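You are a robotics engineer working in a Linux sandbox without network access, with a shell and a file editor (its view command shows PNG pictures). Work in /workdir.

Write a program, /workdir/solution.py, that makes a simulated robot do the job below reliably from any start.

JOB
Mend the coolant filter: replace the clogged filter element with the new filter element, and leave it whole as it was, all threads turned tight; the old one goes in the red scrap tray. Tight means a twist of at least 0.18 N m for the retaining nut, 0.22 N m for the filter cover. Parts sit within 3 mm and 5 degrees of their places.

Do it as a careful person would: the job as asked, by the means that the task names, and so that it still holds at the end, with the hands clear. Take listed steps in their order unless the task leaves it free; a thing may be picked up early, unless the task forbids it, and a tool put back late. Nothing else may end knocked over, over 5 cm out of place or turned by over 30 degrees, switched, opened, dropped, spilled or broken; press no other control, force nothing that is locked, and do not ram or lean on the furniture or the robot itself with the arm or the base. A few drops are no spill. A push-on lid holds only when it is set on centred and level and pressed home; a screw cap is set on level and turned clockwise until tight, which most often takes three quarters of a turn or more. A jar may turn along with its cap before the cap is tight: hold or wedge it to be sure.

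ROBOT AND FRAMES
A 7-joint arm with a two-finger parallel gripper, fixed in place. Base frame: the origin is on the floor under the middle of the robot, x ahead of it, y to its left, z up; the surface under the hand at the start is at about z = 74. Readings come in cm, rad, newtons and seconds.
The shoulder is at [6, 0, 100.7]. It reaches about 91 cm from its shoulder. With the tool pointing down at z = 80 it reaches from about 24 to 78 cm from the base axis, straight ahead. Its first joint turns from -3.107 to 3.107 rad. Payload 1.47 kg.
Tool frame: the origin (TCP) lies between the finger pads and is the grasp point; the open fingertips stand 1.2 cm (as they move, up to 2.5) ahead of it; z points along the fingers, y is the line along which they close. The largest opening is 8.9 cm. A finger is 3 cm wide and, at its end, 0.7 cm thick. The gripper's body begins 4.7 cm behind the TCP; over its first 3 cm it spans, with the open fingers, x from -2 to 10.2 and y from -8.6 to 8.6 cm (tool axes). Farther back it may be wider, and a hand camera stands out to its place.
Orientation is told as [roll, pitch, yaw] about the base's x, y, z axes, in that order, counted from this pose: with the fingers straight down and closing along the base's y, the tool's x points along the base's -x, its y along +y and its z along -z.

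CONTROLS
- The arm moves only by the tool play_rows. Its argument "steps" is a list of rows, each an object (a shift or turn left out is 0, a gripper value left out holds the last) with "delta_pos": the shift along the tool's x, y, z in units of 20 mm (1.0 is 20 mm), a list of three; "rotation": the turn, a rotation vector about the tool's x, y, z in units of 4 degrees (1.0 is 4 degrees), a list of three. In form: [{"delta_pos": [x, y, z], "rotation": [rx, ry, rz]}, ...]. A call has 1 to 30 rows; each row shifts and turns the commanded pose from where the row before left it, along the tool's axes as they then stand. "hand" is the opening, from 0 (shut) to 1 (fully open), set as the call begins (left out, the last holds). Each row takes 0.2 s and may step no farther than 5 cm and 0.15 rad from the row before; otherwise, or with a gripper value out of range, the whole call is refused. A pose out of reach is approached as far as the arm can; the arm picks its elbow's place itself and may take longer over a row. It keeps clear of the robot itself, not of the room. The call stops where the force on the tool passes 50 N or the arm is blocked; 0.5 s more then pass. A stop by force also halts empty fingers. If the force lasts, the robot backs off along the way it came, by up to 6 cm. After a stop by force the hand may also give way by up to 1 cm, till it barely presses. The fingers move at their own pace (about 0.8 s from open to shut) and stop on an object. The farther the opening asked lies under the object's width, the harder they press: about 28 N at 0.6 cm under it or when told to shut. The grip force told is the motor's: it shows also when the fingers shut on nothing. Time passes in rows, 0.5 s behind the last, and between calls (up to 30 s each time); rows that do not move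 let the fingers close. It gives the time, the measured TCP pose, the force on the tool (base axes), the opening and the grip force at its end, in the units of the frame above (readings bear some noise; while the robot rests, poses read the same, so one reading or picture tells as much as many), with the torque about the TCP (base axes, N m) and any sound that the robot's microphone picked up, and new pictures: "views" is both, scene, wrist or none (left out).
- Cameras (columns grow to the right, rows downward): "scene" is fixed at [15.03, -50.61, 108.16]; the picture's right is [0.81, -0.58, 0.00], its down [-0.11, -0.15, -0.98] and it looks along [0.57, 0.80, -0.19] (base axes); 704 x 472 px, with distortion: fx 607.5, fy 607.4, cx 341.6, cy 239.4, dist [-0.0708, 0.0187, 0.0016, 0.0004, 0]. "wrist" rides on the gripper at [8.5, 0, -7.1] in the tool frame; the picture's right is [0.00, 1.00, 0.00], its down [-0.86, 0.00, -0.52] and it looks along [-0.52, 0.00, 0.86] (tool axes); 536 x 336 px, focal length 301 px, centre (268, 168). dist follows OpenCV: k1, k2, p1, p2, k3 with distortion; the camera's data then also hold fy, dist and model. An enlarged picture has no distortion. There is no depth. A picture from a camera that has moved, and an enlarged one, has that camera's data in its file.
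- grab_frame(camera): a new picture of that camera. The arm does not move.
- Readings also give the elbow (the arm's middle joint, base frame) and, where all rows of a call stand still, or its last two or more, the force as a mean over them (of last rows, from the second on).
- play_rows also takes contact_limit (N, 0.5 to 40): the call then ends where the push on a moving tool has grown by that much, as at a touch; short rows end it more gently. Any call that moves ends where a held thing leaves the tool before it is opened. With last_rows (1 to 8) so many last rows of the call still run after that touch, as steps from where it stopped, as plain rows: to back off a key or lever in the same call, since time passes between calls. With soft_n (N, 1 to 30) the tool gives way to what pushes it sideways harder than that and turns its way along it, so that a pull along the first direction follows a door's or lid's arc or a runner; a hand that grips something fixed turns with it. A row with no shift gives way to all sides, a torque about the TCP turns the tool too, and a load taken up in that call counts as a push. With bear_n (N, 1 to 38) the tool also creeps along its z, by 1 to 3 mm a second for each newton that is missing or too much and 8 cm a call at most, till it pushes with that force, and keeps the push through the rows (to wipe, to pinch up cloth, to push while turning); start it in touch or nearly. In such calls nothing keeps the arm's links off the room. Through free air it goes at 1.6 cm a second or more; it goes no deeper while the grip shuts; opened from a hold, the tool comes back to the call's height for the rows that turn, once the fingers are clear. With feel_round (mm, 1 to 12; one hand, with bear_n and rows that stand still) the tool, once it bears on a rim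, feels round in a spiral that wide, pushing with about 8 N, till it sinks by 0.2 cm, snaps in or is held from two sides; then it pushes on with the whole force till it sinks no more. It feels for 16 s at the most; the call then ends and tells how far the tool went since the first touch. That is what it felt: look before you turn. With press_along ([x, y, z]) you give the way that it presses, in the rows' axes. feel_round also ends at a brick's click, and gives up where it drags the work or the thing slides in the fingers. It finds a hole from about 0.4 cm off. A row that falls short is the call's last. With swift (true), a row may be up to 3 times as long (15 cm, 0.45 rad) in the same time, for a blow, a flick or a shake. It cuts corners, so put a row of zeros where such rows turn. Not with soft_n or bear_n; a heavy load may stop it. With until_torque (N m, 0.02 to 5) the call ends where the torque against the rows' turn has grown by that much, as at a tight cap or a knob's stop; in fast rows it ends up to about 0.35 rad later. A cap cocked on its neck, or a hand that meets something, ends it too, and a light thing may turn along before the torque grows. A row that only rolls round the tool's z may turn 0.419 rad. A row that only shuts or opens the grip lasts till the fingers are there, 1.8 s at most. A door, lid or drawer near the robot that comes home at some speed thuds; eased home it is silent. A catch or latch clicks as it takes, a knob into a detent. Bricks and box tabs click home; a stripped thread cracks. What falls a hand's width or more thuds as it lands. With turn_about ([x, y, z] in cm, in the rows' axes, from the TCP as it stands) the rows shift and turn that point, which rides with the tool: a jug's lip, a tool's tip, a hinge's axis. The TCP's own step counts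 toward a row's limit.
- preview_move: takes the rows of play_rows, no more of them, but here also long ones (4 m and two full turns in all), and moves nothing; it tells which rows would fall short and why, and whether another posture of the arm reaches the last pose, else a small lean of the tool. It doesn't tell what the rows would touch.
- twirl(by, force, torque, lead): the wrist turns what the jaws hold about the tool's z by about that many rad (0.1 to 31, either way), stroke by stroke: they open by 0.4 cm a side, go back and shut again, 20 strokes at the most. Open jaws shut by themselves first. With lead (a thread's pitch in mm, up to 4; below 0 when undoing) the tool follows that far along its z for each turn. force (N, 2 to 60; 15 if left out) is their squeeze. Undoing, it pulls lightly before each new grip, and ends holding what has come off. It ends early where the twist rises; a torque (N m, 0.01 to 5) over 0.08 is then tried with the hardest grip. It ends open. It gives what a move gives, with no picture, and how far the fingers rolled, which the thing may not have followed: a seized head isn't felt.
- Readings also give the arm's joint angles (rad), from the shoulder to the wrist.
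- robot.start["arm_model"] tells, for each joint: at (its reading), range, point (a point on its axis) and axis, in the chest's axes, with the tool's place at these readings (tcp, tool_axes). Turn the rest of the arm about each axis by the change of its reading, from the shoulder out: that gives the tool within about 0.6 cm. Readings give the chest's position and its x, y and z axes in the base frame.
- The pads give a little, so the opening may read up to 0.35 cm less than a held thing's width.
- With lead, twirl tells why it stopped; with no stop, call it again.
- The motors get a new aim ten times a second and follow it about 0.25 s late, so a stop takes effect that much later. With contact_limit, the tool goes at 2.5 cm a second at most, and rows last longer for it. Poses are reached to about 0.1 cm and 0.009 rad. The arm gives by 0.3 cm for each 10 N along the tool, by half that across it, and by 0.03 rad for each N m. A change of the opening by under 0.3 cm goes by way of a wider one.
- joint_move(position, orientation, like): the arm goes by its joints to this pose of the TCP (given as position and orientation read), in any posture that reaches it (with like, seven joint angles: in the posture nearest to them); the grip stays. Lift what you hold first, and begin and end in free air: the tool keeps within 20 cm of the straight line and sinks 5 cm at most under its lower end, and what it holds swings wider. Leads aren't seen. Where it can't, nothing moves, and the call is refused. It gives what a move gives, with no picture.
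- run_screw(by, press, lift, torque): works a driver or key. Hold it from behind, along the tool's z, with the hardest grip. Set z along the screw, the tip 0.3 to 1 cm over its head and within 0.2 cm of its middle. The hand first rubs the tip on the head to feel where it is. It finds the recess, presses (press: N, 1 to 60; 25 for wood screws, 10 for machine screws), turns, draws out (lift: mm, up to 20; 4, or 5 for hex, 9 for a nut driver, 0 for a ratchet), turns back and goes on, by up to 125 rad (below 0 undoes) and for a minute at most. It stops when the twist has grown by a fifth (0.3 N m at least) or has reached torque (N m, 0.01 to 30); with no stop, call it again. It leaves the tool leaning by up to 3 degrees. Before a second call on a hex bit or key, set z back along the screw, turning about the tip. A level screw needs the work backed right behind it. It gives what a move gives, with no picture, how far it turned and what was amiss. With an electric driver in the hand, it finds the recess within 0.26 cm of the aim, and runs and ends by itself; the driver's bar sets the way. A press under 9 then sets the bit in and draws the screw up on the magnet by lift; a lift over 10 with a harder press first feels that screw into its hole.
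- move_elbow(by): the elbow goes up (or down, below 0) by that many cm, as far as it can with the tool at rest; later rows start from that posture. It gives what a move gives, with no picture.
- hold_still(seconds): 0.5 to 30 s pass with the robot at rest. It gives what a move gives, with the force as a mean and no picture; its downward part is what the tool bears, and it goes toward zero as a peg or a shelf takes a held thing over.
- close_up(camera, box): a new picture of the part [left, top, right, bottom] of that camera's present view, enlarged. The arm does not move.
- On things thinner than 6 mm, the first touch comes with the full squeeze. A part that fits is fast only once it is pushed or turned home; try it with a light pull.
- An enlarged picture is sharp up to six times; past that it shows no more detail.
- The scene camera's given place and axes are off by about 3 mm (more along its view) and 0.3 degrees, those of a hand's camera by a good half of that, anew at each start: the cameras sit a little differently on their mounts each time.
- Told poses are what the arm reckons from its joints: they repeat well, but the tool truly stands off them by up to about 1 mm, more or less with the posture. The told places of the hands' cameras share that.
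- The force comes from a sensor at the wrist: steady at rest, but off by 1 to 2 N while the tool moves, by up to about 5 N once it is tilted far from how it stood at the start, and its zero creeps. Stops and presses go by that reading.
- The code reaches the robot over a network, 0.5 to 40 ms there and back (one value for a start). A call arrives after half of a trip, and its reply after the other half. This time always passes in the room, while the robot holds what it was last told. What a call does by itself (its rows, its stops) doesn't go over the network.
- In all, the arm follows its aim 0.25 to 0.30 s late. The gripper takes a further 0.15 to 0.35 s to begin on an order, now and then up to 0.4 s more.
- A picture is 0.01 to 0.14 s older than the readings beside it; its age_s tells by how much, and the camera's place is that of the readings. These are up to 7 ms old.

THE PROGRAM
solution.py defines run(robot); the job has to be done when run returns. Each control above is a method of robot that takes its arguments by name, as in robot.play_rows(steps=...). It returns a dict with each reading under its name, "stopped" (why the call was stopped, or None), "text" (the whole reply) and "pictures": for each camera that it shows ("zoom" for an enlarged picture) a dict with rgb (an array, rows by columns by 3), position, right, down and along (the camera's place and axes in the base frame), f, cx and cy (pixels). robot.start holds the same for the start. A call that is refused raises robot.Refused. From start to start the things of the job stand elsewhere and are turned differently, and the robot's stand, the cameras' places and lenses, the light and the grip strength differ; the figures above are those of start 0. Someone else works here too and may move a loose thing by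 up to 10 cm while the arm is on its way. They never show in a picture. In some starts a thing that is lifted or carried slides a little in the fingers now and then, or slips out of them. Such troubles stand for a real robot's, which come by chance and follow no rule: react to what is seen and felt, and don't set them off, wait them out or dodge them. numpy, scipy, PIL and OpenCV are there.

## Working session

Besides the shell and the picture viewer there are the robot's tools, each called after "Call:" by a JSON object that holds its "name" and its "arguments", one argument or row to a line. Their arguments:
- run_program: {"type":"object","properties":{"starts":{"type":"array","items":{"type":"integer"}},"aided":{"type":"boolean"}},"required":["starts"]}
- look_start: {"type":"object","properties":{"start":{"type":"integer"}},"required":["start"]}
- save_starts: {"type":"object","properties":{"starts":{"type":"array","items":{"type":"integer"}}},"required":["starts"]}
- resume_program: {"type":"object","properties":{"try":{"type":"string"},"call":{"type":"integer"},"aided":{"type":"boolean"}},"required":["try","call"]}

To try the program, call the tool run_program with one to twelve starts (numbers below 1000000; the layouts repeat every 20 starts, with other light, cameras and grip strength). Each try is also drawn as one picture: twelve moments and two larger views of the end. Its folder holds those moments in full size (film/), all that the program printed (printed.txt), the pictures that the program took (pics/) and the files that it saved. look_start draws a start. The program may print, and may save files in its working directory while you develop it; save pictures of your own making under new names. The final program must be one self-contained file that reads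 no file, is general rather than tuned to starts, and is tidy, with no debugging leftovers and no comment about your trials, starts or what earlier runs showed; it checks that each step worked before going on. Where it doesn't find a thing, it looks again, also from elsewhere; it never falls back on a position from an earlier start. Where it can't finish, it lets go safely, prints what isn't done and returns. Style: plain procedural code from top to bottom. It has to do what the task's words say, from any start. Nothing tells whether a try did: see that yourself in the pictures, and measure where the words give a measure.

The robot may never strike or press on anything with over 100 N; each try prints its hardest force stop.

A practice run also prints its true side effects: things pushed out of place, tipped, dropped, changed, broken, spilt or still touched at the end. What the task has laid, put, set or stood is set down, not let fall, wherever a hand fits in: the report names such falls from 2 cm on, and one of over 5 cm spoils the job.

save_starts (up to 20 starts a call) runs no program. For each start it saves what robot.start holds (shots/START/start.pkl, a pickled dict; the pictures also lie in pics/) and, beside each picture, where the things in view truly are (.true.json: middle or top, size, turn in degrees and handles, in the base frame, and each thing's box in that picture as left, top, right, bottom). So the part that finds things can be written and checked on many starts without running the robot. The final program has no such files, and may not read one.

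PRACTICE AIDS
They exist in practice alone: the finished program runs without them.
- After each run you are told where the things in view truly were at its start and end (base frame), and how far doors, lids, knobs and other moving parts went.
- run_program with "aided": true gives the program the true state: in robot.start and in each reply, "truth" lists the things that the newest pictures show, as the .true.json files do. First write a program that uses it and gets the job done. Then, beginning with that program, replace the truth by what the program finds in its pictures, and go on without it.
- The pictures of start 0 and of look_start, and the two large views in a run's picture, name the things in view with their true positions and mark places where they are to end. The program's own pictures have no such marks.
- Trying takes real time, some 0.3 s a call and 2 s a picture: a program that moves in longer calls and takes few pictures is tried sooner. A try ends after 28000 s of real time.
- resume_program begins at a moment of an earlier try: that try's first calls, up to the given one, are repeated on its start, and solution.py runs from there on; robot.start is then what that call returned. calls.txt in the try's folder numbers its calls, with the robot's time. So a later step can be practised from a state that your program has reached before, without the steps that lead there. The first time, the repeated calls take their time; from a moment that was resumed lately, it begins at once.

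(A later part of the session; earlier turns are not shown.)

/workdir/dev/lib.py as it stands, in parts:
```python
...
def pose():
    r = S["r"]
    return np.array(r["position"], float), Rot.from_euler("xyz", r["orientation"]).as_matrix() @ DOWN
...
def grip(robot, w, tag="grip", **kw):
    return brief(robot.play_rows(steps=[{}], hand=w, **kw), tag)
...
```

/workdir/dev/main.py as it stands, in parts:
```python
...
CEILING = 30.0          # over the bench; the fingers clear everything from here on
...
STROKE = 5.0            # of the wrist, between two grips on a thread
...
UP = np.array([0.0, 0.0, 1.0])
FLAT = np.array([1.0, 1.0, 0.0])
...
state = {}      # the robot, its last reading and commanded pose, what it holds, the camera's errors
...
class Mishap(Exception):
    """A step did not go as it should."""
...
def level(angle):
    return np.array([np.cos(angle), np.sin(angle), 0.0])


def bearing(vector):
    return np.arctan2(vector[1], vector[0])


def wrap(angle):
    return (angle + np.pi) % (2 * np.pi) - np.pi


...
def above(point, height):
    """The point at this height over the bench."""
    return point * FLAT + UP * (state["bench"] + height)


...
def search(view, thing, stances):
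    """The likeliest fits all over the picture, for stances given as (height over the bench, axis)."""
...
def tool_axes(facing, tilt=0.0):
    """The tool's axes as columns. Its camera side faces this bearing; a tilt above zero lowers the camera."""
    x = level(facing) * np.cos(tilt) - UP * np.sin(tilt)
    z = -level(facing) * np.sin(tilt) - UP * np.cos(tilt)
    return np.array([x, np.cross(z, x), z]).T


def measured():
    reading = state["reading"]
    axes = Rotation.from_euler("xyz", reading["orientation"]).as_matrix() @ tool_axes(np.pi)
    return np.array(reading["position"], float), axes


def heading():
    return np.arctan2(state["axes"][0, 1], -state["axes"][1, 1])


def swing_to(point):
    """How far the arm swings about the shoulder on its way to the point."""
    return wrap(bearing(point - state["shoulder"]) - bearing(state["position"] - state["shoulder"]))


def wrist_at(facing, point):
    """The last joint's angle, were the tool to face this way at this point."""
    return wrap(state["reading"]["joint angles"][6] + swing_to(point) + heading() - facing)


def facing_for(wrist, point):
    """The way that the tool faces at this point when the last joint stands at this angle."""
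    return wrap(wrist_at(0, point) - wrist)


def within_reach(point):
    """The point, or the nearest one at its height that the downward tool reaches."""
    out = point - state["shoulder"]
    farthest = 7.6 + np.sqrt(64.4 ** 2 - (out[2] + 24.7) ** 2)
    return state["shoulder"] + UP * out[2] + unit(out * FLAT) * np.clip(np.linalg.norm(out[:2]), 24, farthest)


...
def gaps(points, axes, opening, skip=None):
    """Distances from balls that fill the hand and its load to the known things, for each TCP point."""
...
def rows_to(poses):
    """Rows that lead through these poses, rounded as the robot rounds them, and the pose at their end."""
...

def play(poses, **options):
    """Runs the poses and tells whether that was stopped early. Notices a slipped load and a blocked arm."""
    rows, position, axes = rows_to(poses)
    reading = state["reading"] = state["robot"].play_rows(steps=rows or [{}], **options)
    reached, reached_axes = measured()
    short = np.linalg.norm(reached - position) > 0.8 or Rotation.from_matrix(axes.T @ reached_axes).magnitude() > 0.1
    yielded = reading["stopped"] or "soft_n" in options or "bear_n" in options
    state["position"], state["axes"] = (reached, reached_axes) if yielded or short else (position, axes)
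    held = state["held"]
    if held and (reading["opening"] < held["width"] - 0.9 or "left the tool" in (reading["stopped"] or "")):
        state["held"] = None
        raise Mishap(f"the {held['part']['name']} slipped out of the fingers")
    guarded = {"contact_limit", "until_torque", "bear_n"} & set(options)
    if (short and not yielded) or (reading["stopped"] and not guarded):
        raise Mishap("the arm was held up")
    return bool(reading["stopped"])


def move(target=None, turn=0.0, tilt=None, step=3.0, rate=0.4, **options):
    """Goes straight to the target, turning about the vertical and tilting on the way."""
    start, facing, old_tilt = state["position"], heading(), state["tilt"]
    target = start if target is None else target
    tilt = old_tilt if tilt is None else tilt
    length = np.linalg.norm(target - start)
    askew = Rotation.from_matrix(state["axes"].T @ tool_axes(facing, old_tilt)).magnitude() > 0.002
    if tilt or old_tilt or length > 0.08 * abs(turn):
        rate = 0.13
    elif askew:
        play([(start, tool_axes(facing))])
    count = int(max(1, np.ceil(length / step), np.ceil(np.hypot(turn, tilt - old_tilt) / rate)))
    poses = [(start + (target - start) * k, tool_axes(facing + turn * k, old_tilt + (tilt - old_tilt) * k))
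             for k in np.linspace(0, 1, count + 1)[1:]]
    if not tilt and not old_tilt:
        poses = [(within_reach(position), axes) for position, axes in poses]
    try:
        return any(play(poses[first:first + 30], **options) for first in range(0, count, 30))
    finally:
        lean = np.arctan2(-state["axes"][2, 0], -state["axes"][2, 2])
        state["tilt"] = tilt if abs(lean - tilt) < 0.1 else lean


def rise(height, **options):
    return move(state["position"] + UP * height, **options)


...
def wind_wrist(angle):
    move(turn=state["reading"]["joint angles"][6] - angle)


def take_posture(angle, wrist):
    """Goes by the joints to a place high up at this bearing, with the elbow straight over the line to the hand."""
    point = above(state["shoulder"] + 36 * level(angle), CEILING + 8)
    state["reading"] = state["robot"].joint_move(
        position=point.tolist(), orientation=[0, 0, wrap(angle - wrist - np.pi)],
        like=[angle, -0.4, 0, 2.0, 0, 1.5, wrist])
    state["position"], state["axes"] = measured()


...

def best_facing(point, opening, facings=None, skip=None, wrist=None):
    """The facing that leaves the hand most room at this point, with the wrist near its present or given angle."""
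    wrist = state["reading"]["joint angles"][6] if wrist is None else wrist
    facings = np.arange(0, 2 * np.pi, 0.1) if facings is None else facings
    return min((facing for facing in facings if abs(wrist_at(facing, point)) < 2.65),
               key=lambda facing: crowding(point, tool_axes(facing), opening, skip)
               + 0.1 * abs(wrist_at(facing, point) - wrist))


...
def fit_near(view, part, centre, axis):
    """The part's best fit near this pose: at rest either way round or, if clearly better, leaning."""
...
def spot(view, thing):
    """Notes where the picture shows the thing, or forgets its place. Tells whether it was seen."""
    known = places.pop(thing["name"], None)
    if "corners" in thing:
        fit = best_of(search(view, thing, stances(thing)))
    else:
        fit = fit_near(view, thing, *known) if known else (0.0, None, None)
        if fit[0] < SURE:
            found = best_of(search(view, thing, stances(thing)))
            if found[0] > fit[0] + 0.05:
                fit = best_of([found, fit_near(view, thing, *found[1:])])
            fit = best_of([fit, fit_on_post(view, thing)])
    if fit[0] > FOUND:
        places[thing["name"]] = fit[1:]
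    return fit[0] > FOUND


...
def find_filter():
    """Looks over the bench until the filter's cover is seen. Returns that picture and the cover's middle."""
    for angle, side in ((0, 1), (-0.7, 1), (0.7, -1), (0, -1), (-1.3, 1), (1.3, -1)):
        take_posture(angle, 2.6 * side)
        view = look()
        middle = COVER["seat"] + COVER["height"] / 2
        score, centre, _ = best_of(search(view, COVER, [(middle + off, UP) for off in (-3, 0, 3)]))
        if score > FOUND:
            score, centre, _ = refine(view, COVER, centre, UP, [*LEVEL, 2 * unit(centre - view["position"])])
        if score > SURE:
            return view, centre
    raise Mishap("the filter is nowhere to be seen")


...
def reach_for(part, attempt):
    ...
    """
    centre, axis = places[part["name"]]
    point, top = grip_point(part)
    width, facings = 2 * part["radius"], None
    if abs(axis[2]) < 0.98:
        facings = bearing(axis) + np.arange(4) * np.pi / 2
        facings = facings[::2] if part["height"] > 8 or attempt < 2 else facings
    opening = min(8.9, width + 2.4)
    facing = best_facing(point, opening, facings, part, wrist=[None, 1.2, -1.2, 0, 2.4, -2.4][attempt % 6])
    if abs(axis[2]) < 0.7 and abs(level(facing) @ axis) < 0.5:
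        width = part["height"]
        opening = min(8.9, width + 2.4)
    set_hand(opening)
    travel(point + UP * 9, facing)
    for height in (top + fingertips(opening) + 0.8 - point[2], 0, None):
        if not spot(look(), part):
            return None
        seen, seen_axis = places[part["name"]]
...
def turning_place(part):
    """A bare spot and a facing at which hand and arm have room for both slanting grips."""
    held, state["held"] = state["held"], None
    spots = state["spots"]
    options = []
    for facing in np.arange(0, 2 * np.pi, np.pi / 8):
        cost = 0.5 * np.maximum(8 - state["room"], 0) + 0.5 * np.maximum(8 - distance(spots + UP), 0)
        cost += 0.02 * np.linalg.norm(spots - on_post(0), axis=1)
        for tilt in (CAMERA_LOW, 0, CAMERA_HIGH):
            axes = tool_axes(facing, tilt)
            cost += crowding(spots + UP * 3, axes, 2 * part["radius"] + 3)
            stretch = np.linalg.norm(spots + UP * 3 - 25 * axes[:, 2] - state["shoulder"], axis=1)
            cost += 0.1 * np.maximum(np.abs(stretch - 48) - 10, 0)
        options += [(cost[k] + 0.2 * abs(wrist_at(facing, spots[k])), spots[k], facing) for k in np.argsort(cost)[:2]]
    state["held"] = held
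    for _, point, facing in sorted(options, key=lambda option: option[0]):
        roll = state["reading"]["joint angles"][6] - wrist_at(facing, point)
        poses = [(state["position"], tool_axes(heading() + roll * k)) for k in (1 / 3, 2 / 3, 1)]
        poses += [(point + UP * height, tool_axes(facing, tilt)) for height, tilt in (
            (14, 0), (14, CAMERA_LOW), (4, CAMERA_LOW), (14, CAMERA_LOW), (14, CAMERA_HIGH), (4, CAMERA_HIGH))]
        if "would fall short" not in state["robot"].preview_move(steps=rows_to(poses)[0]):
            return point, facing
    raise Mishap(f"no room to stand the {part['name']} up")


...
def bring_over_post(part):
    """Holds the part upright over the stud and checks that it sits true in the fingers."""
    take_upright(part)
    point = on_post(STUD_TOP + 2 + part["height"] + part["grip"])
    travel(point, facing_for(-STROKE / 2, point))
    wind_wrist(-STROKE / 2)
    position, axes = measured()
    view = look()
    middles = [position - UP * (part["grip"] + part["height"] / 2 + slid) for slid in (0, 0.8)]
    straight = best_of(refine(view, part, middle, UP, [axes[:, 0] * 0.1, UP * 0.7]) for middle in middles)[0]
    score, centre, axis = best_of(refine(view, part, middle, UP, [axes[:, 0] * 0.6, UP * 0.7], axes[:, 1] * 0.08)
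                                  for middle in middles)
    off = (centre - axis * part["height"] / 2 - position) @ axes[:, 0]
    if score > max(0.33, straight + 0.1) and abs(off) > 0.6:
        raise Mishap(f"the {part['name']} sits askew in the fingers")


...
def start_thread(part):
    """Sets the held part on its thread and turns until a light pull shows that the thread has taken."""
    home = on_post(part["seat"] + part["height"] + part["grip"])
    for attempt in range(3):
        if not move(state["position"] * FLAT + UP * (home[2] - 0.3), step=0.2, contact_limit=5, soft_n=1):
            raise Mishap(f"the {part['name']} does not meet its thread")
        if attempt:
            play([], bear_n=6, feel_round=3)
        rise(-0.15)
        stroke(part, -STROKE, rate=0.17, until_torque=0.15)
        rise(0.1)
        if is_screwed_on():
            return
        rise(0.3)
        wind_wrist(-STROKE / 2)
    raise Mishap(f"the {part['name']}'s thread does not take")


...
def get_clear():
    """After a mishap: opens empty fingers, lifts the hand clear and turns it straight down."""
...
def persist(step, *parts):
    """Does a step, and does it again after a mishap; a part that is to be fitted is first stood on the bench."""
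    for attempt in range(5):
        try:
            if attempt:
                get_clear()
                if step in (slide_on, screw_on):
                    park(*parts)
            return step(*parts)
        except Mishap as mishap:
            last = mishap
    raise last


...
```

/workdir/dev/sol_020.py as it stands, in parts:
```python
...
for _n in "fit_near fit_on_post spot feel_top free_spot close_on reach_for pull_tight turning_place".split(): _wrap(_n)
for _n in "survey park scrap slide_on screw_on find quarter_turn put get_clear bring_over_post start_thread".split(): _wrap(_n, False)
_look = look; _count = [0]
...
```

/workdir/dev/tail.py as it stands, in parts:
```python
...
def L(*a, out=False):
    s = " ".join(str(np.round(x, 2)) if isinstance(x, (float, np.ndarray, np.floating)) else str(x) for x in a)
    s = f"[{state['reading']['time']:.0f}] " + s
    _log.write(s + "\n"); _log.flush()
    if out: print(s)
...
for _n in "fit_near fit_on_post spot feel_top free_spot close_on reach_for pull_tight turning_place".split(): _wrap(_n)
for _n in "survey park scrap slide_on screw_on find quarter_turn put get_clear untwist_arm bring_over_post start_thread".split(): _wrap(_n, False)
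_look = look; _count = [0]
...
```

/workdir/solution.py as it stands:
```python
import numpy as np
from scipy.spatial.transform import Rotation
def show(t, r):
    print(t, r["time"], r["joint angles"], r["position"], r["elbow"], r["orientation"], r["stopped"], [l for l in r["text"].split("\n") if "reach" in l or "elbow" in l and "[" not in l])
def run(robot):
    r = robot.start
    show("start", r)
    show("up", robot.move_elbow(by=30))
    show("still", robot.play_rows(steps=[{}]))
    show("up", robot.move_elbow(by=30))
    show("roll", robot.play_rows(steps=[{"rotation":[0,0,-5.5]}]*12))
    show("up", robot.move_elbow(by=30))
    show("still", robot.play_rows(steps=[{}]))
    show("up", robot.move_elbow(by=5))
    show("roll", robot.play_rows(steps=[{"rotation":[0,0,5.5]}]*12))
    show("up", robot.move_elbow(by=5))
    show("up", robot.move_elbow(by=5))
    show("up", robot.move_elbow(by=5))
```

```bash
cd /workdir && python3 - <<'E'
s=open('dev/main.py').read()
def rep(a,b,n=1):
    global s
    assert s.count(a)==n,(s.count(a),a)
    s=s.replace(a,b)
a=s.index('def swing_to(point):'); b=s.index('def within_reach')
s=s[:a]+'''def wrist_at(facing, point):
    """The last joint's angle when the tool faces this way at this point, with the elbow upright."""
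    return wrap(bearing(point - state["shoulder"]) - facing)


def facing_for(wrist, point):
    """The way that the tool faces at this point when the last joint stands at this angle."""
    return wrap(bearing(point - state["shoulder"]) - wrist)


def present_wrist():
    joint = state["reading"]["joint angles"][6]
    return joint + wrap(wrist_at(heading(), state["position"]) - joint)


'''+s[b:]
a=s.index('def play(poses, **options):'); b=s.index('def move(target')
s=s[:a]+'''def review(reading, position, axes, options=()):
    """Takes in the reply to a move that aimed at this pose. Notices a slipped load and a blocked arm."""
    state["reading"] = reading
    reached, reached_axes = measured()
    short = np.linalg.norm(reached - position) > 0.8 or Rotation.from_matrix(axes.T @ reached_axes).magnitude() > 0.1
    yielded = reading["stopped"] or "soft_n" in options or "bear_n" in options
    state["position"], state["axes"] = (reached, reached_axes) if yielded or short else (position, axes)
    held = state["held"]
    if held and (reading["opening"] < held["width"] - 0.9 or "left the tool" in (reading["stopped"] or "")):
        state["held"] = None
        raise Mishap(f"the {held['part']['name']} slipped out of the fingers")
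    guarded = {"contact_limit", "until_torque", "bear_n"} & set(options)
    if (short and not yielded) or (reading["stopped"] and not guarded):
        raise Mishap("the arm was held up")


def play(poses, **options):
    """Runs through the poses and tells whether that was stopped early."""
    rows, position, axes = rows_to(poses)
    review(state["robot"].play_rows(steps=rows or [{}], **options), position, axes, options)
    return bool(state["reading"]["stopped"])


'''+s[b:]
a=s.index('def take_posture(angle, wrist):'); b=s.index('def best_facing')
s=s[:a]+'''def take_posture(point, wrist):
    """Goes to the point by the joints. This sets the elbow upright, which wanders sideways as the wrist rolls."""
    facing = facing_for(wrist, point)
    like = [bearing(point - state["shoulder"]), -0.4, 0, 2.0, 0, 1.5, wrist]
    review(state["robot"].joint_move(position=point.tolist(), orientation=[0, 0, wrap(facing - np.pi)], like=like),
           point, tool_axes(facing))


def travel(target, facing):
    """Goes up as far as the things in the way ask for, turns, goes across and comes down to the target."""
    start, opening, wrist = state["position"], state["reading"]["opening"], wrist_at(facing, target)
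    roll = present_wrist() - wrist
    swing = wrap(facing - heading() - roll)
    way = [(start, heading() + roll * k) for k in np.linspace(0, 1, 16)]
    way += [(start + (target - start) * k, heading() + roll + swing * k) for k in np.linspace(0, 1, 20)]
    heights = np.arange(target[2], max(target[2], state["bench"] + CEILING) + 0.5)
    clear = np.min([gaps(point * FLAT + np.outer(heights, UP), tool_axes(angle), opening).min(1)
                    for point, angle in way], axis=0) > 1.2
    z = heights[np.flatnonzero(~clear).max(initial=-1) + 1:].min(initial=heights[-1])
    swivel = abs(state["reading"]["joint angles"][2])
    by_joints = abs(roll) > 0.4 or swivel > 0.4
    lift = z - start[2] + (2.5 * swivel if by_joints else 0)    # the tool sags while the elbow swings back
    if lift > 0:
        rise(lift)
    if by_joints:
        take_posture(state["position"], wrist)
        roll = 0
    move(target * FLAT + UP * z, turn=roll + swing)
    if z > target[2]:
        move(target)


'''+s[b:]
rep('''    wrist = state["reading"]["joint angles"][6] if wrist is None else wrist''','''    wrist = present_wrist() if wrist is None else wrist''')
rep('''        take_posture(angle, 2.6 * side)
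''','''        take_posture(above(state["shoulder"] + 36 * level(angle), CEILING + 8), 2.6 * side)
''')
rep('''        roll = state["reading"]["joint angles"][6] - wrist_at(facing, point)
''','''        roll = present_wrist() - wrist_at(facing, point)
''')
open('dev/main.py','w').write(s)
t=open('dev/tail.py').read()
t=t.replace('get_clear untwist_arm bring','get_clear bring')
t+='''_tp = take_posture
def take_posture(point, wrist):
    try: return _tp(point, wrist)
    finally:
        r = state["reading"]
        L("     play J", point, "->", *r["position"], "F", *r["force"], "Tz", r["ft_torque"][2], "op", r["opening"], "j", np.array(r["joint angles"]), (r["stopped"] or "")[:40], r.get("sound", ""))
'''
open('dev/tail.py','w').write(t)
E
cat dev/main.py dev/tail.py > solution.py; python3 -c "import solution" ; rm -f log.txt; grep -n "joint angles" dev/main.py; grep -v "play " runs/023_start7/log.txt | sed -n '24,75p' | cut -c1-200
```

```text
392:    joint = state["reading"]["joint angles"][6]
495:    move(turn=state["reading"]["joint angles"][6] - angle)
517:    swivel = abs(state["reading"]["joint angles"][2])
611:        for wrist in np.array([2.4, 0.8, -0.8, -2.4]) * np.copysign(1, state["reading"]["joint angles"][6]):
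653:    side = np.sign(state["reading"]["joint angles"][6])
1028:            regrip(part, min(state["reading"]["joint angles"][6], 1.5))
[186] > untwist_arm
[205]   fit_near v9 retaining nut [ 61.98 -18.98  74.93] [ 0. -0.  1.] = (0.81,[ 61.9  -19.04  74.93],[0. 0. 1.])
[205]   spot v9 retaining nut = True
[205] > scrap clogged element
[219]   close_on clogged element 4.0 = True
[228]   spot v10 scrap tray = True
[228] > put [58.2  27.88 77.53]
[237]   fit_near v11 clogged element [58.2  27.88 78.03] [ 0. -0.  1.] = (0.84,[58.48 27.94 78.03],[0. 0. 1.])
[237]   spot v11 clogged element = True
[237] > slide_on new element
[237] > bring_over_post new element
[244]   fit_near v12 new element [ 49.66 -27.86  77.63] [0. 0. 1.] = (0.68,[ 49.88 -27.65  77.63],[0. 0. 1.])
[244]   spot v12 new element = True
[247]   fit_near v13 new element [ 49.88 -27.65  77.63] [0. 0. 1.] = (0.55,[ 49.9  -27.67  77.63],[0. 0. 1.])
[247]   spot v13 new element = True
[250]   fit_near v14 new element [ 49.9  -27.67  77.63] [0. 0. 1.] = (0.38,[ 49.93 -27.66  77.63],[0. 0. 1.])
[250]   fit_on_post v14 new element = (0.0,[5.698e+01 2.000e-02 8.163e+01],[0. 0. 1.])
[250]   spot v14 new element = True
[250]   reach_for new element 0 = 4.0
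[254]   close_on new element 4.0 = True
[260] MISHAP the new element slipped out of the fingers
[260] > get_clear
[262] > park new element
[262] > find new element
[266]   fit_near v15 new element [ 43.64 -49.77  76.03] [0.27 0.96 0.  ] = (0.4,[ 43.64 -49.76  76.03],[0.27 0.96 0.  ])
[266]   fit_on_post v15 new element = (0.0,[5.698e+01 2.000e-02 8.163e+01],[0. 0. 1.])
[266]   spot v15 new element = True
[273]   fit_near v16 new element [ 43.64 -49.76  76.03] [0.27 0.96 0.  ] = (0.55,[ 43.73 -49.65  76.03],[0.28 0.96 0.  ])
[273]   spot v16 new element = True
[278]   fit_near v17 new element [ 43.73 -49.65  76.03] [0.28 0.96 0.  ] = (0.43,[ 43.73 -49.71  76.03],[0.28 0.96 0.  ])
[278]   fit_on_post v17 new element = (0.0,[5.698e+01 2.000e-02 8.163e+01],[0. 0. 1.])
[278]   spot v17 new element = True
[282]   fit_near v18 new element [ 43.73 -49.71  76.03] [0.28 0.96 0.  ] = (0.27,[ 43.74 -49.7   76.03],[0.27 0.96 0.  ])
[282]   fit_on_post v18 new element = (0.0,[5.698e+01 2.000e-02 8.163e+01],[0. 0. 1.])
[282]   spot v18 new element = False
[282]   reach_for new element 0 = None
[282] reach failed new element dz 1.23 was ([ 43.64 -49.76  76.03],[0.27 0.96 0.  ]) now -
[285] > find new element
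[290]   fit_near v19 new element [ 43.63 -49.66  76.03] [0.27 0.96 0.  ] = (0.45,[ 43.62 -49.67  76.03],[0.28 0.96 0.  ])
[290]   fit_on_post v19 new element = (0.0,[5.698e+01 2.000e-02 8.163e+01],[0. 0. 1.])
[290]   spot v19 new element = True
[298]   fit_near v20 new element [ 43.62 -49.67  76.03] [0.28 0.96 0.  ] = (0.52,[ 43.77 -49.6   76.03],[0.26 0.96 0.  ])
[298]   spot v20 new element = True
[302]   fit_near v21 new element [ 43.77 -49.6   76.03] [0.26 0.96 0.  ] = (0.47,[ 43.79 -49.54  76.03],[0.27 0.96 0.  ])
[302]   spot v21 new element = True
[305]   fit_near v22 new element [ 43.79 -49.54  76.03] [0.27 0.96 0.  ] = (0.31,[ 43.75 -49.53  76.03],[0.27 0.96 0.  ])
[305]   fit_on_post v22 new element = (0.0,[5.698e+01 2.000e-02 8.163e+01],[0. 0. 1.])
[305]   spot v22 new element = True
[305]   reach_for new element 1 = 4.0
[308]   close_on new element 4.0 = True
[309] > quarter_turn new element
[309]   turning_place new element = ([ 49.98 -18.98  74.03],4.71)
```

Call:
{"name": "run_program", "arguments": {
  "starts": [8,12,14]
}}

```text
start 8: the program ran to its end; ended at 589 s after 304 calls; force stops 0; side effects: none; picture: runs/025_start8/film.png
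truly, at the start (base frame, cm): filter element middle [23.5, -48.1, 77.6], turned 158.0 degrees; retaining nut middle [47.4, -40.3, 86.1], turned -135.0 degrees; filter cover middle [47.4, -40.3, 83.5], turned -135.0 degrees; clogged filter element middle [47.4, -40.3, 81.6], turned -135.0 degrees; red scrap tray top [67.9, -21.2, 74.4], turned -135.0 degrees
truly, at the end (base frame, cm): filter element middle [47.3, -40.3, 81.6], turned 120.0 degrees; retaining nut middle [47.4, -40.3, 86.1], turned -55.0 degrees; filter cover middle [47.4, -40.3, 83.5], turned 125.0 degrees; clogged filter element middle [68.2, -21.3, 78.0], turned -113.0 degrees; red scrap tray top [67.9, -21.2, 74.4], turned -135.0 degrees; leaflet middle [66.9, -54.2, 87.3], turned -126.0 degrees; scrap tray middle [67.9, -21.2, 75.7], turned -135.0 degrees

start 12: the program ran to its end; ended at 582 s after 320 calls; force stops 0; side effects: none; picture: runs/025_start12/film.png
truly, at the start (base frame, cm): filter element middle [65.0, 4.1, 77.6], turned 43.0 degrees; retaining nut middle [57.0, 10.0, 86.1], turned -90.0 degrees; filter cover middle [57.0, 10.0, 83.5], turned -90.0 degrees; clogged filter element middle [57.0, 10.0, 81.6], turned -90.0 degrees; red scrap tray top [58.0, 38.0, 74.4], turned -90.0 degrees
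truly, at the end (base frame, cm): filter element middle [57.0, 10.1, 81.6], turned -104.0 degrees; retaining nut middle [57.0, 10.0, 86.1], turned 4.0 degrees; filter cover middle [57.0, 10.0, 83.5], turned 173.0 degrees; clogged filter element middle [58.2, 38.7, 78.0], turned -67.0 degrees; red scrap tray top [58.0, 38.0, 74.4], turned -90.0 degrees; leaflet middle [86.6, 18.3, 87.3], turned -83.0 degrees; scrap tray middle [58.0, 38.0, 75.7], turned -90.0 degrees
[260] reach failed new element dz 6.31 was ([65.2   4.04 77.56],[0. 0. 1.]) now -

start 14: the program ran to its end; ended at 573 s after 305 calls; force stops 0; side effects: none; picture: runs/025_start14/film.png
truly, at the start (base frame, cm): filter element middle [60.5, -12.8, 77.6], turned 23.0 degrees; retaining nut middle [62.0, 0.0, 86.1], turned -90.0 degrees; filter cover middle [62.0, 0.0, 83.5], turned -90.0 degrees; clogged filter element middle [62.0, 0.0, 81.6], turned -90.0 degrees; red scrap tray top [63.0, 28.0, 74.4], turned -90.0 degrees; scrap tray middle [63.0, 28.0, 75.7], turned -90.0 degrees
truly, at the end (base frame, cm): filter element middle [62.1, 0.0, 81.6], turned -37.0 degrees; retaining nut middle [62.0, 0.0, 86.1], turned 0.0 degrees; filter cover middle [62.0, 0.0, 83.5], turned 166.0 degrees; clogged filter element middle [63.2, 28.2, 78.0], turned -64.0 degrees; red scrap tray top [63.0, 28.0, 74.4], turned -90.0 degrees; leaflet middle [88.9, -2.3, 87.3], turned -80.0 degrees; scrap tray middle [63.0, 28.0, 75.7], turned -90.0 degrees
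```

```bash
cd /workdir && sed -n '/quarter_turn new/,/> screw_on retaining/p' runs/023_start7/log.txt | sed -E 's/\{.hand.: [0-9.]+\}/H/' | cut -c1-190 | head -60; for s in 8 12 14; do python3 - <<E
import re,numpy as np
J=[];T=[]
for l in open("runs/025_start$s/log.txt"):
    m=re.search(r"^\[(\d+)\].*-> (\S+) (\S+) (\S+) F .* j \[(.*?)\]",l)
    if m and int(m.group(1))>3:
        j=np.array(m.group(5).split(),float); az=np.arctan2(float(m.group(3)),float(m.group(2))-6)
        J.append(np.r_[j,j[0]-az]);T.append(int(m.group(1)))
J=np.array(J); print("min",J.min(0).round(2)); print("max",J.max(0).round(2))
E
done; grep "play J" runs/025_start8/log.txt | cut -c1-160 | head -20
```

```text
[309] > quarter_turn new element
[309]   turning_place new element = ([ 49.98 -18.98  74.03],4.71)
[309] > put [ 49.98 -18.98  74.03] 4.72
[311]      play 1  -> 43.87 -49.58 80.29 F -0.1 -0.4 -0.1 Tz -0.02 op 3.89 j [-0.26  0.97 -0.95  1.48  0.84  1.14  0.47]  
[313]      play 11  -> 50.02 -19.02 80.27 F -0.1 -1.0 0.0 Tz -0.01 op 3.89 j [ 0.66  0.63 -1.13  2.15  0.77  0.86  0.62]  
[314]      play 1  -> 50.01 -19.01 80.27 F -0.1 -0.4 -0.1 Tz -0.01 op 3.89 j [ 0.66  0.62 -1.13  2.15  0.77  0.86  0.62]  
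[318]      play 21 {'contact_limit': 3} -> 50.05 -19.04 77.31 F 0.1 -0.2 0.8 Tz -0.01 op 3.89 j [ 0.6   0.67 -1.04  2.14  0.83  0.81  0.58] stopped in row 18: the force on the tool 
[319]      play 0 H -> 50.04 -19.04 77.31 F 0.0 -0.3 0.5 Tz 0.0 op 5.87 j [ 0.6   0.67 -1.04  2.14  0.83  0.81  0.58]  
[320]      play 3  -> 49.95 -19.0 86.25 F -0.2 -0.2 0.5 Tz 0.0 op 5.87 j [ 0.78  0.51 -1.28  2.13  0.61  0.95  0.72]  
[321]      play 1  -> 49.94 -18.99 85.22 F 0.1 -0.5 0.4 Tz -0.01 op 5.87 j [ 0.76  0.52 -1.26  2.14  0.63  0.93  0.71]  
[321]   fit_near v23 new element [ 49.98 -18.98  76.03] [ 0. -1.  0.] = (0.53,[ 49.64 -19.06  76.03],[ 0.02 -1.    0.  ])
[321]   spot v23 new element = True
[323]      play 0 H -> 49.95 -18.97 85.2 F 0.1 -0.4 0.6 Tz -0.01 op 6.16 j [ 0.77  0.54 -1.26  2.14  0.65  0.94  0.7 ]  
[324]      play 5  -> 49.64 -19.85 88.03 F 0.0 -0.8 0.0 Tz 0.01 op 6.16 j [ 0.1   0.61 -0.94  1.75  0.85  1.61  0.45]  
[325]      play 2  -> 49.62 -19.99 82.19 F -0.1 -1.0 0.2 Tz 0.01 op 6.16 j [ 0.07  0.72 -0.89  1.78  0.93  1.54  0.38]  
[329]      play 17 {'contact_limit': 3} -> 49.61 -19.96 77.22 F -0.2 -0.6 0.3 Tz 0.0 op 6.16 j [ 0.04  0.8  -0.83  1.79  0.99  1.47  0.32]  
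[330]      play 0 H -> 49.62 -19.97 77.23 F -0.2 -0.8 0.2 Tz 0.0 op 4.0 j [ 0.04  0.8  -0.83  1.79  0.99  1.47  0.32]  
[330]   close_on new element 4.0 = True
[332]      play 8  -> 49.56 -19.88 87.98 F 0.2 -0.6 -0.6 Tz 0.03 op 4.0 j [ 0.1   0.61 -0.94  1.75  0.85  1.61  0.45]  
[336]      play 13  -> 49.9 -18.99 88.03 F -0.3 0.2 -0.3 Tz 0.02 op 4.0 j [ 1.32  1.18 -1.44  2.37  0.39  0.56  1.27]  
[337]      play 3  -> 49.91 -17.81 81.52 F -0.4 0.2 0.5 Tz 0.03 op 4.0 j [ 1.27  1.25 -1.27  2.35  0.45  0.49  1.36]  
[341]      play 21 {'contact_limit': 3} -> 49.95 -17.77 78.41 F -0.2 0.2 0.8 Tz 0.03 op 4.0 j [ 1.24  1.28 -1.19  2.33  0.48  0.46  1.4 ] stopped in row 18: the force on the tool 
[342]      play 0 H -> 49.94 -17.77 78.41 F -0.3 0.1 0.4 Tz 0.02 op 6.01 j [ 1.24  1.28 -1.19  2.33  0.48  0.46  1.4 ]  
[344]      play 3  -> 49.92 -17.74 87.4 F -0.4 0.5 0.5 Tz 0.03 op 6.01 j [ 1.34  1.19 -1.42  2.36  0.39  0.58  1.29]  
[346]      play 8  -> 49.94 -17.8 90.04 F 0.1 -0.3 0.7 Tz 0.0 op 6.01 j [ 0.9   0.43 -1.39  2.1   0.49  1.02  0.81]  
[347]      play 0 H -> 49.94 -17.79 90.05 F -0.1 -0.2 0.6 Tz -0.01 op 6.41 j [ 0.91  0.43 -1.39  2.1   0.49  1.02  0.81]  
[348]      play 1  -> 50.0 -19.0 89.37 F -0.1 -0.4 0.5 Tz -0.01 op 6.41 j [ 0.83  0.45 -1.35  2.09  0.52  1.01  0.8 ]  
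[348]   fit_near v24 new element [ 49.98 -18.98  77.63] [0. 0. 1.] = (0.6,[ 49.98 -18.9   77.63],[0. 0. 1.])
[348]   spot v24 new element = True
[349]      play 1  -> 50.03 -18.92 89.4 F 0.0 -0.1 0.3 Tz 0.0 op 6.41 j [ 0.84  0.45 -1.35  2.09  0.52  1.01  0.8 ]  
[351]      play 11 {'contact_limit': 2.5} -> 49.96 -18.91 83.91 F -0.1 -0.4 0.5 Tz -0.01 op 6.41 j [ 0.71  0.52 -1.19  2.14  0.62  0.9   0.73]  
[351]   fit_near v25 new element [ 49.98 -18.9   77.63] [0. 0. 1.] = (0.56,[ 49.97 -18.87  77.63],[0. 0. 1.])
[351]   spot v25 new element = True
[352]      play 1  -> 49.97 -18.9 83.93 F -0.2 -0.2 0.4 Tz -0.01 op 6.41 j [ 0.71  0.52 -1.19  2.14  0.62  0.9   0.73]  
[354]      play 8 {'contact_limit': 2.5} -> 49.98 -18.9 80.46 F 0.0 -0.3 0.4 Tz -0.01 op 6.41 j [ 0.63  0.58 -1.08  2.15  0.7   0.83  0.68]  
[354]   fit_near v26 new element [ 49.97 -18.87  77.63] [0. 0. 1.] = (0.42,[ 49.97 -18.87  77.63],[0. 0. 1.])
[354]   fit_on_post v26 new element = (0.0,[5.698e+01 2.000e-02 8.163e+01],[0. 0. 1.])
[354]   spot v26 new element = True
[354]   reach_for new element 0 = 4.0
[358]      play 0 H -> 49.99 -18.9 80.49 F -0.1 -0.2 0.5 Tz -0.01 op 4.0 j [ 0.63  0.58 -1.09  2.15  0.7   0.83  0.68]  
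[358]   close_on new element 4.0 = True
[359]      play 3  -> 49.96 -18.91 83.45 F -0.4 -0.3 0.1 Tz -0.01 op 4.0 j [ 0.7   0.53 -1.18  2.14  0.64  0.89  0.72]  
[359]   free_spot = [ 47.98 -16.98  74.03]
[359] > put [ 47.98 -16.98  74.03]
[360]      play 1  -> 49.93 -18.92 83.5 F -0.4 -0.3 0.4 Tz -0.01 op 4.0 j [ 0.71  0.53 -1.18  2.14  0.64  0.89  0.72]  
[361]      play 1  -> 48.03 -17.04 83.55 F 0.0 -0.2 0.0 Tz -0.01 op 4.0 j [ 0.84  0.47 -1.26  2.24  0.6   0.85  0.76]  
[362]      play 1  -> 48.02 -17.03 83.54 F -0.1 -0.1 -0.2 Tz -0.01 op 4.0 j [ 0.84  0.47 -1.26  2.24  0.6   0.85  0.76]  
[366]      play 21 {'contact_limit': 3} -> 48.03 -17.09 80.46 F -0.3 -0.1 0.8 Tz -0.01 op 4.0 j [ 0.74  0.52 -1.15  2.26  0.68  0.79  0.71] stopped in row 18: the force on the tool 
[368]      play 0 H -> 47.95 -17.0 80.38 F 0.2 -0.5 0.3 Tz 0.0 op 6.01 j [ 0.74  0.52 -1.15  2.26  0.68  0.78  0.71]  
[369]      play 3  -> 47.98 -17.01 89.45 F -0.4 -0.3 0.7 Tz -0.01 op 6.01 j [ 1.05  0.36 -1.5   2.21  0.44  0.96  0.86]  
[369]   fit_near v27 new element [ 47.98 -16.98  77.63] [-0. -0.  1.] = (0.61,[ 48.02 -17.1   77.63],[0. 0. 1.])
[369]   spot v27 new element = True
[369] > slide_on new element
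[369] > bring_over_post new element
[370]      play 0 H -> 47.98 -17.04 89.45 F -0.1 -0.4 0.3 Tz 0.0 op 6.41 j [ 1.04  0.36 -1.5   2.2   0.44  0.96  0.86]  
[371]      play 1  -> 47.98 -17.04 89.44 F -0.2 -0.3 0.2 Tz -0.01 op 6.41 j [ 1.04  0.36 -1.5   2.2   0.44  0.96  0.86]  
[371]   fit_near v28 new element [ 48.02 -17.1   77.63] [0. 0. 1.] = (0.59,[ 48.02 -17.08  77.63],[0. 0. 1.])
[371]   spot v28 new element = True
[372]      play 1  -> 47.98 -17.04 89.44 F -0.1 -0.3 0.2 Tz 0.0 op 6.41 j [ 1.04  0.36 -1.5   2.2   0.44  0.96  0.86]  
[375]      play 11 {'contact_limit': 2.5} -> 47.96 -17.02 83.87 F 0.2 -0.3 0.5 Tz 0.0 op 6.41 j [ 0.84  0.43 -1.26  2.25  0.56  0.83  0.78]  
min [-1.71 -0.38 -1.34  1.13 -0.96  0.52 -2.64 -0.94]
max [0.16 0.96 1.38 2.39 0.96 1.55 2.64 0.93]
min [-0.94 -0.38 -1.15  0.77 -0.73  0.5  -2.6  -1.14]
max [1.2  0.93 1.35 2.58 0.58 1.54 2.62 1.01]
min [-1.   -0.38 -1.08  1.25 -0.94  0.52 -2.67 -1.  ]
max [0.88 0.92 1.44 2.44 0.66 1.54 2.65 0.88]
[7]      play J [ 4.199e+01 -1.000e-02  1.120e+02] -> 41.98 -0.0 112.01 F 0.1 0.1 -0.2 Tz -0.01 op 8.88 j [ 0.01 -0.38 -0.01  1.98  0.    1.55  2.6 ]  
[9]      play J [ 33.52 -23.2  112.  ] -> 33.49 -23.25 112.0 F 0.2 0.2 -0.2 Tz 0.0 op 8.88 j [-0.72 -0.38  0.01  1.98  0.    1.54  2.59]  
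[15]      play J [ 47.67 -40.67 103.93] -> 47.65 -40.69 103.95 F 0.1 -0.1 0.4 Tz 0.0 op 8.88 j [-0.76  0.38 -0.02  1.34  0.01  1.43  0.79]  
[19]      play J [ 47.26 -40.39 103.98] -> 47.26 -40.4 103.97 F 0.1 -0.1 0.3 Tz 0.0 op 8.88 j [-0.77  0.35 -0.    1.37  0.    1.42 -0.8 ]  
[24]      play J [ 47.31 -40.46 103.99] -> 47.28 -40.52 103.99 F 0.0 -0.2 -0.1 Tz 0.0 op 8.88 j [-0.91  0.37  0.18  1.36 -0.07  1.42 -2.36]  
[30]      play J [ 47.35 -40.41  94.15] -> 47.36 -40.38 94.12 F 0.4 -0.1 0.2 Tz 0.0 op 8.88 j [-0.72  0.38 -0.07  1.61  0.03  1.14 -0.02]  
[35]      play J [ 47.36 -40.38  94.1 ] -> 47.3 -40.42 94.09 F -0.3 0.0 0.5 Tz -0.01 op 8.88 j [-0.73  0.38 -0.05  1.62  0.02  1.14  2.18]  
[106]      play J [ 47.36 -40.37 101.94] -> 47.32 -40.4 101.95 F 0.0 0.1 -0.9 Tz 0.01 op 5.84 j [-0.76  0.35 -0.01  1.44  0.    1.35 -2.57]  
[126]      play J [ 36.39 -29.36  93.43] -> 36.4 -29.29 93.4 F 0.0 0.2 0.3 Tz 0.01 op 4.52 j [-1.22 -0.13  0.44  2.27  0.07  0.99  2.45]  
[219]      play J [ 47.36 -40.37  95.49] -> 47.4 -40.4 95.51 F 0.1 -0.2 -0.5 Tz 0.0 op 2.64 j [-0.97  0.39  0.24  1.58 -0.1   1.19 -2.54]  
[239]      play J [ 46.37 -17.4   91.46] -> 46.35 -17.4 91.47 F 0.0 -0.3 0.4 Tz 0.01 op 5.76 j [-0.74 -0.04  0.33  2.24  0.02  0.94  2.48]  
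[291]      play J [ 23.56 -48.26  96.76] -> 23.5 -48.3 96.77 F -0.4 0.2 0.0 Tz 0.0 op 3.87 j [-1.38  0.15  0.16  1.86 -0.02  1.14 -2.48]  
[321]      play J [ 47.36 -40.37  92.81] -> 47.37 -40.34 92.82 F 0.0 0.2 0.5 Tz 0.0 op 5.12 j [-1.11  0.42  0.41  1.64 -0.18  1.12 -2.49]  
[337]      play J [ 46.37 -17.45  93.11] -> 46.31 -17.44 93.12 F -0.2 -0.2 -1.2 Tz -0.01 op 2.6 j [-0.13 -0.06 -0.28  2.22 -0.02  0.99 -2.49]  
[472]      play J [ 47.36 -40.37  95.66] -> 47.37 -40.32 95.71 F 0.0 -0.2 0.1 Tz 0.0 op 8.24 j [-0.75  0.37 -0.02  1.58  0.01  1.19  1.01]  
[492]      play J [ 36.37 -29.45  99.84] -> 36.38 -29.42 99.85 F 0.1 0.0 -0.8 Tz 0.0 op 5.84 j [-0.49 -0.18 -0.26  2.14 -0.05  1.18 -2.45]  
```

View /workdir/runs/023_start7/film.png

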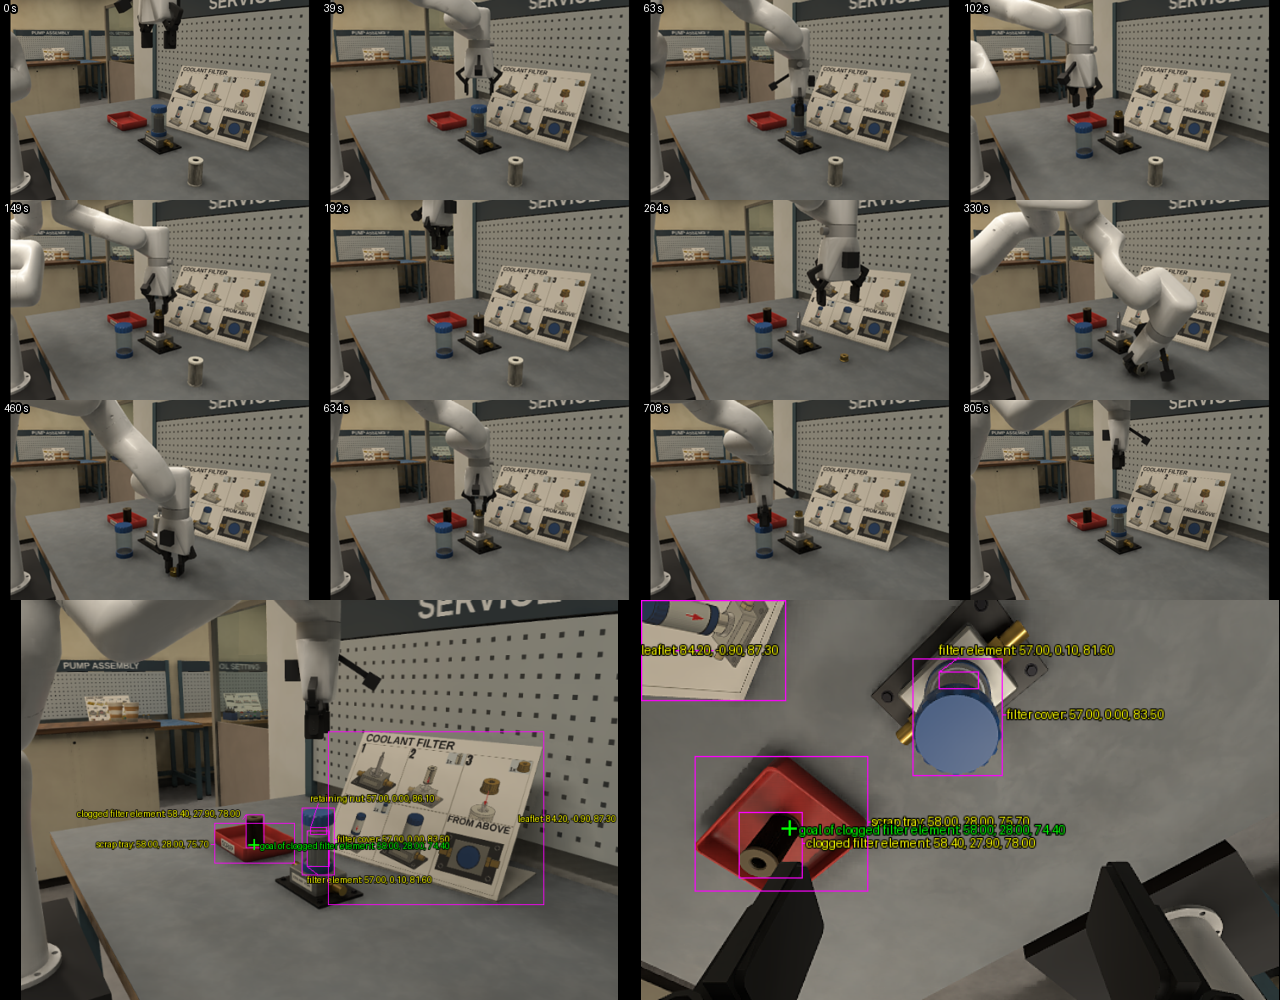

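```bash
cd /workdir && for f in runs/023_start7 runs/023_start9 runs/020_start17; do echo "== $f"; grep -B3 -A14 "slipped" $f/log.txt | grep -v "fit_on_post\|get_clear\|'hand'" | sed -E 's/ j7? .*\]//; s/F -?[0-9.]+ -?[0-9.]+ -?[0-9.]+ Tz -?[0-9.]+//' | cut -c1-170 | awk '/MISHAP/{c=0} {c++; if (c<=2 || /fit_near/ || /play/ && c>14 || NR<4) print}' | head -32; done; grep -B4 -A3 "reach failed" runs/025_start12/log.txt | cut -c1-200
```

```text
== runs/023_start7
[254]   close_on new element 4.0 = True
[255]      play 3  -> 49.89 -27.64 83.32  op 3.96  
[256]      play 5  -> 49.85 -27.76 96.04  op 3.96  
[260] MISHAP the new element slipped out of the fingers
[260]      play 13  -> 49.82 -27.74 95.99  op 0.0 stopped in row 13: the held thing left t 
[266]   fit_near v15 new element [ 43.64 -49.77  76.03] [0.27 0.96 0.  ] = (0.4,[ 43.64 -49.76  76.03],[0.27 0.96 0.  ])
[429] MISHAP the retaining nut slipped out of the fingers
[429]      play 4  -> 61.89 -19.0 91.67  op 0.0  
[436]   fit_near v35 retaining nut [ 70.14 -15.92  74.93] [ 0.  0. -1.] = (0.61,[ 70.14 -15.92  74.93],[ 0.  0. -1.])
[475] MISHAP the retaining nut slipped out of the fingers
[475]      play 8  -> 46.36 -21.54 85.96  op 0.0 stopped in row 8: the held thing left th 
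[485]   fit_near v40 retaining nut [ 41.9  -23.58  74.93] [0. 0. 1.] = (0.64,[ 41.91 -23.58  74.93],[0. 0. 1.])
[535]      play 10  -> 47.91 -17.04 91.69  op 2.63  
[537] MISHAP the retaining nut slipped out of the fingers
[537]      play 7  -> 54.77 -3.86 91.79  op 0.0 stopped in row 7: the held thing left th 
[544]   fit_near v50 retaining nut [ 49.12 -13.93  74.93] [0. 0. 1.] = (0.69,[ 49.12 -13.93  74.93],[0. 0. 1.])
== runs/023_start9
[250]   close_on new element 4.0 = True
[252]      play 3  -> 65.83 -13.49 83.44  op 4.0  
[254] MISHAP the new element slipped out of the fingers
[254]      play 5  -> 65.79 -13.48 96.11  op 0.0 stopped in row 5: the held thing left th 
[260]   fit_near v15 new element [ 67.72 -19.56  75.98] [-0.34  0.94  0.  ] = (0.51,[ 67.73 -19.56  75.98],[-0.34  0.94  0.  ])
== runs/020_start17
[309]   close_on retaining nut 2.7 = True
[310]      play 3  -> 65.08 -19.0 80.01  op 2.24 j7 -2.39  
[311] MISHAP the retaining nut slipped out of the fingers
[311]      play 4  -> 65.33 -19.18 83.77  op 0.0 j7 -2.41 stopped in row 3: the held thing left th 
[320]   fit_near v19 retaining nut [ 65.25 -18.95  75.34] [0.3  0.95 0.  ] = (0.41,[ 65.27 -18.96  75.34],[0.3  0.95 0.  ])
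[260]   fit_near v13 new element [73.94  5.91 77.56] [0. 0. 1.] = (0.23,[73.94  5.91 77.56],[0. 0. 1.])
[260]   fit_on_post v13 new element = (0.09,[56.98 10.1  82.39],[0. 0. 1.])
[260]   spot v13 new element = False
[260]   reach_for new element 0 = None
[260] reach failed new element dz 6.31 was ([65.2   4.04 77.56],[0. 0. 1.]) now -
[263]      play 2  -> 65.04 4.16 89.79 F 0.3 0.0 -0.6 Tz 0.0 op 6.35 j [ 0.24  0.48 -0.21  1.62  0.11  1.06  2.48]  
[263] > find new element
[264]      play 0 {'hand': 1.0} -> 65.03 4.17 89.88 F 0.2 0.1 -0.1 Tz 0.0 op 8.87 j [ 0.24  0.48 -0.21  1.61  0.11  1.06  2.49]  
```

```bash
cd /workdir && python3 - <<'E'
s=open('dev/main.py').read()
def rep(a,b,n=1):
    global s
    assert s.count(a)==n,(s.count(a),a)
    s=s.replace(a,b)
rep('''        fit = fit_near(view, thing, *known) if known else (0.0, None, None)
''','''        fit = fit_near(view, thing, *known) if known else (0.0, None, None)
        if known and np.linalg.norm(fit[1] - known[0]) < 0.5:
            fit = (fit[0] + 0.06, *fit[1:])     # what has stayed put may be half hidden by the fingers
''')
rep('''    facing = best_facing(point, opening, facings, part, wrist=[None, 1.2, -1.2, 0, 2.4, -2.4][attempt % 6])
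''','''    wrists = [-STROKE / 2 if "thread" in part else present_wrist(), -1.2, 1.2, 0, 2.4, -2.4]
    facing = best_facing(point, opening, facings, part, wrists[attempt % len(wrists)])
''')
rep('''    travel(point, facing_for(-STROKE / 2, point))
    wind_wrist(-STROKE / 2)
    position, axes = measured()
''','''    travel(point, facing_for(-STROKE / 2 if "thread" in part else np.clip(present_wrist(), -2.5, 2.5), point))
    position, axes = measured()
''')
rep('''    for attempt in range(3):
        if not move(state["position"] * FLAT + UP * (home[2] - 0.3)''','''    for attempt in range(3):
        wind_wrist(-STROKE / 2)
        if not move(state["position"] * FLAT + UP * (home[2] - 0.3)''')
rep('''        rise(0.3)
        wind_wrist(-STROKE / 2)
    raise''','''    raise''')
rep('''    """Does a step, and does it again after a mishap; a part that is to be fitted is first stood on the bench."""
    for attempt in range(5):
        try:
            if attempt:
                get_clear()
                if step in (slide_on, screw_on):
''','''    """Does a step, and does it again after a mishap; a part that would not go on is set down for a new grip."""
    for attempt in range(9):
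        try:
            if attempt:
                get_clear()
                if state["held"] and step in (slide_on, screw_on):
''')
open('dev/main.py','w').write(s)
E
cat > dev/drop.py <<'E'

# ================= development only: drops on purpose
_rng = None; _drops = {}; _step = [None]
_persist = persist
def persist(step, *parts):
    _step[0] = step.__name__
    return _persist(step, *parts)
_play2 = play
def play(poses, **o):
    global _rng
    if _rng is None: _rng = np.random.default_rng(int(state["robot"].start["pictures"]["wrist"]["rgb"].sum()) + SEED)
    held = state["held"]
    if held and len(poses) >= 3 and not o:
        key = (_step[0], held["part"]["name"])
        if key not in _drops and _rng.random() < P_DROP.get(held["part"]["name"], 0):
            _drops[key] = 1
            k = _rng.integers(0, len(poses) - 1)
            if k: _play2(poses[:k])
            L("DROP", key, state["position"], out=True)
            state["held"] = None
            _play2(poses[k:k + 4], hand=min(1, (held["width"] + 0.8) / 8.9))
            state["held"] = held
            _play2([], hand=0)
    return _play2(poses, **o)
E
mk() { cat dev/main.py dev/tail.py dev/drop.py > solution.py; echo "SEED = $1; P_DROP = $2" >> solution.py; }; mk 0 '{"filter cover": .4, "retaining nut": .4, "new element": .5, "clogged element": .5}'; python3 -c "import solution" ; rm -f log.txt
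```

```text
(no output)
```

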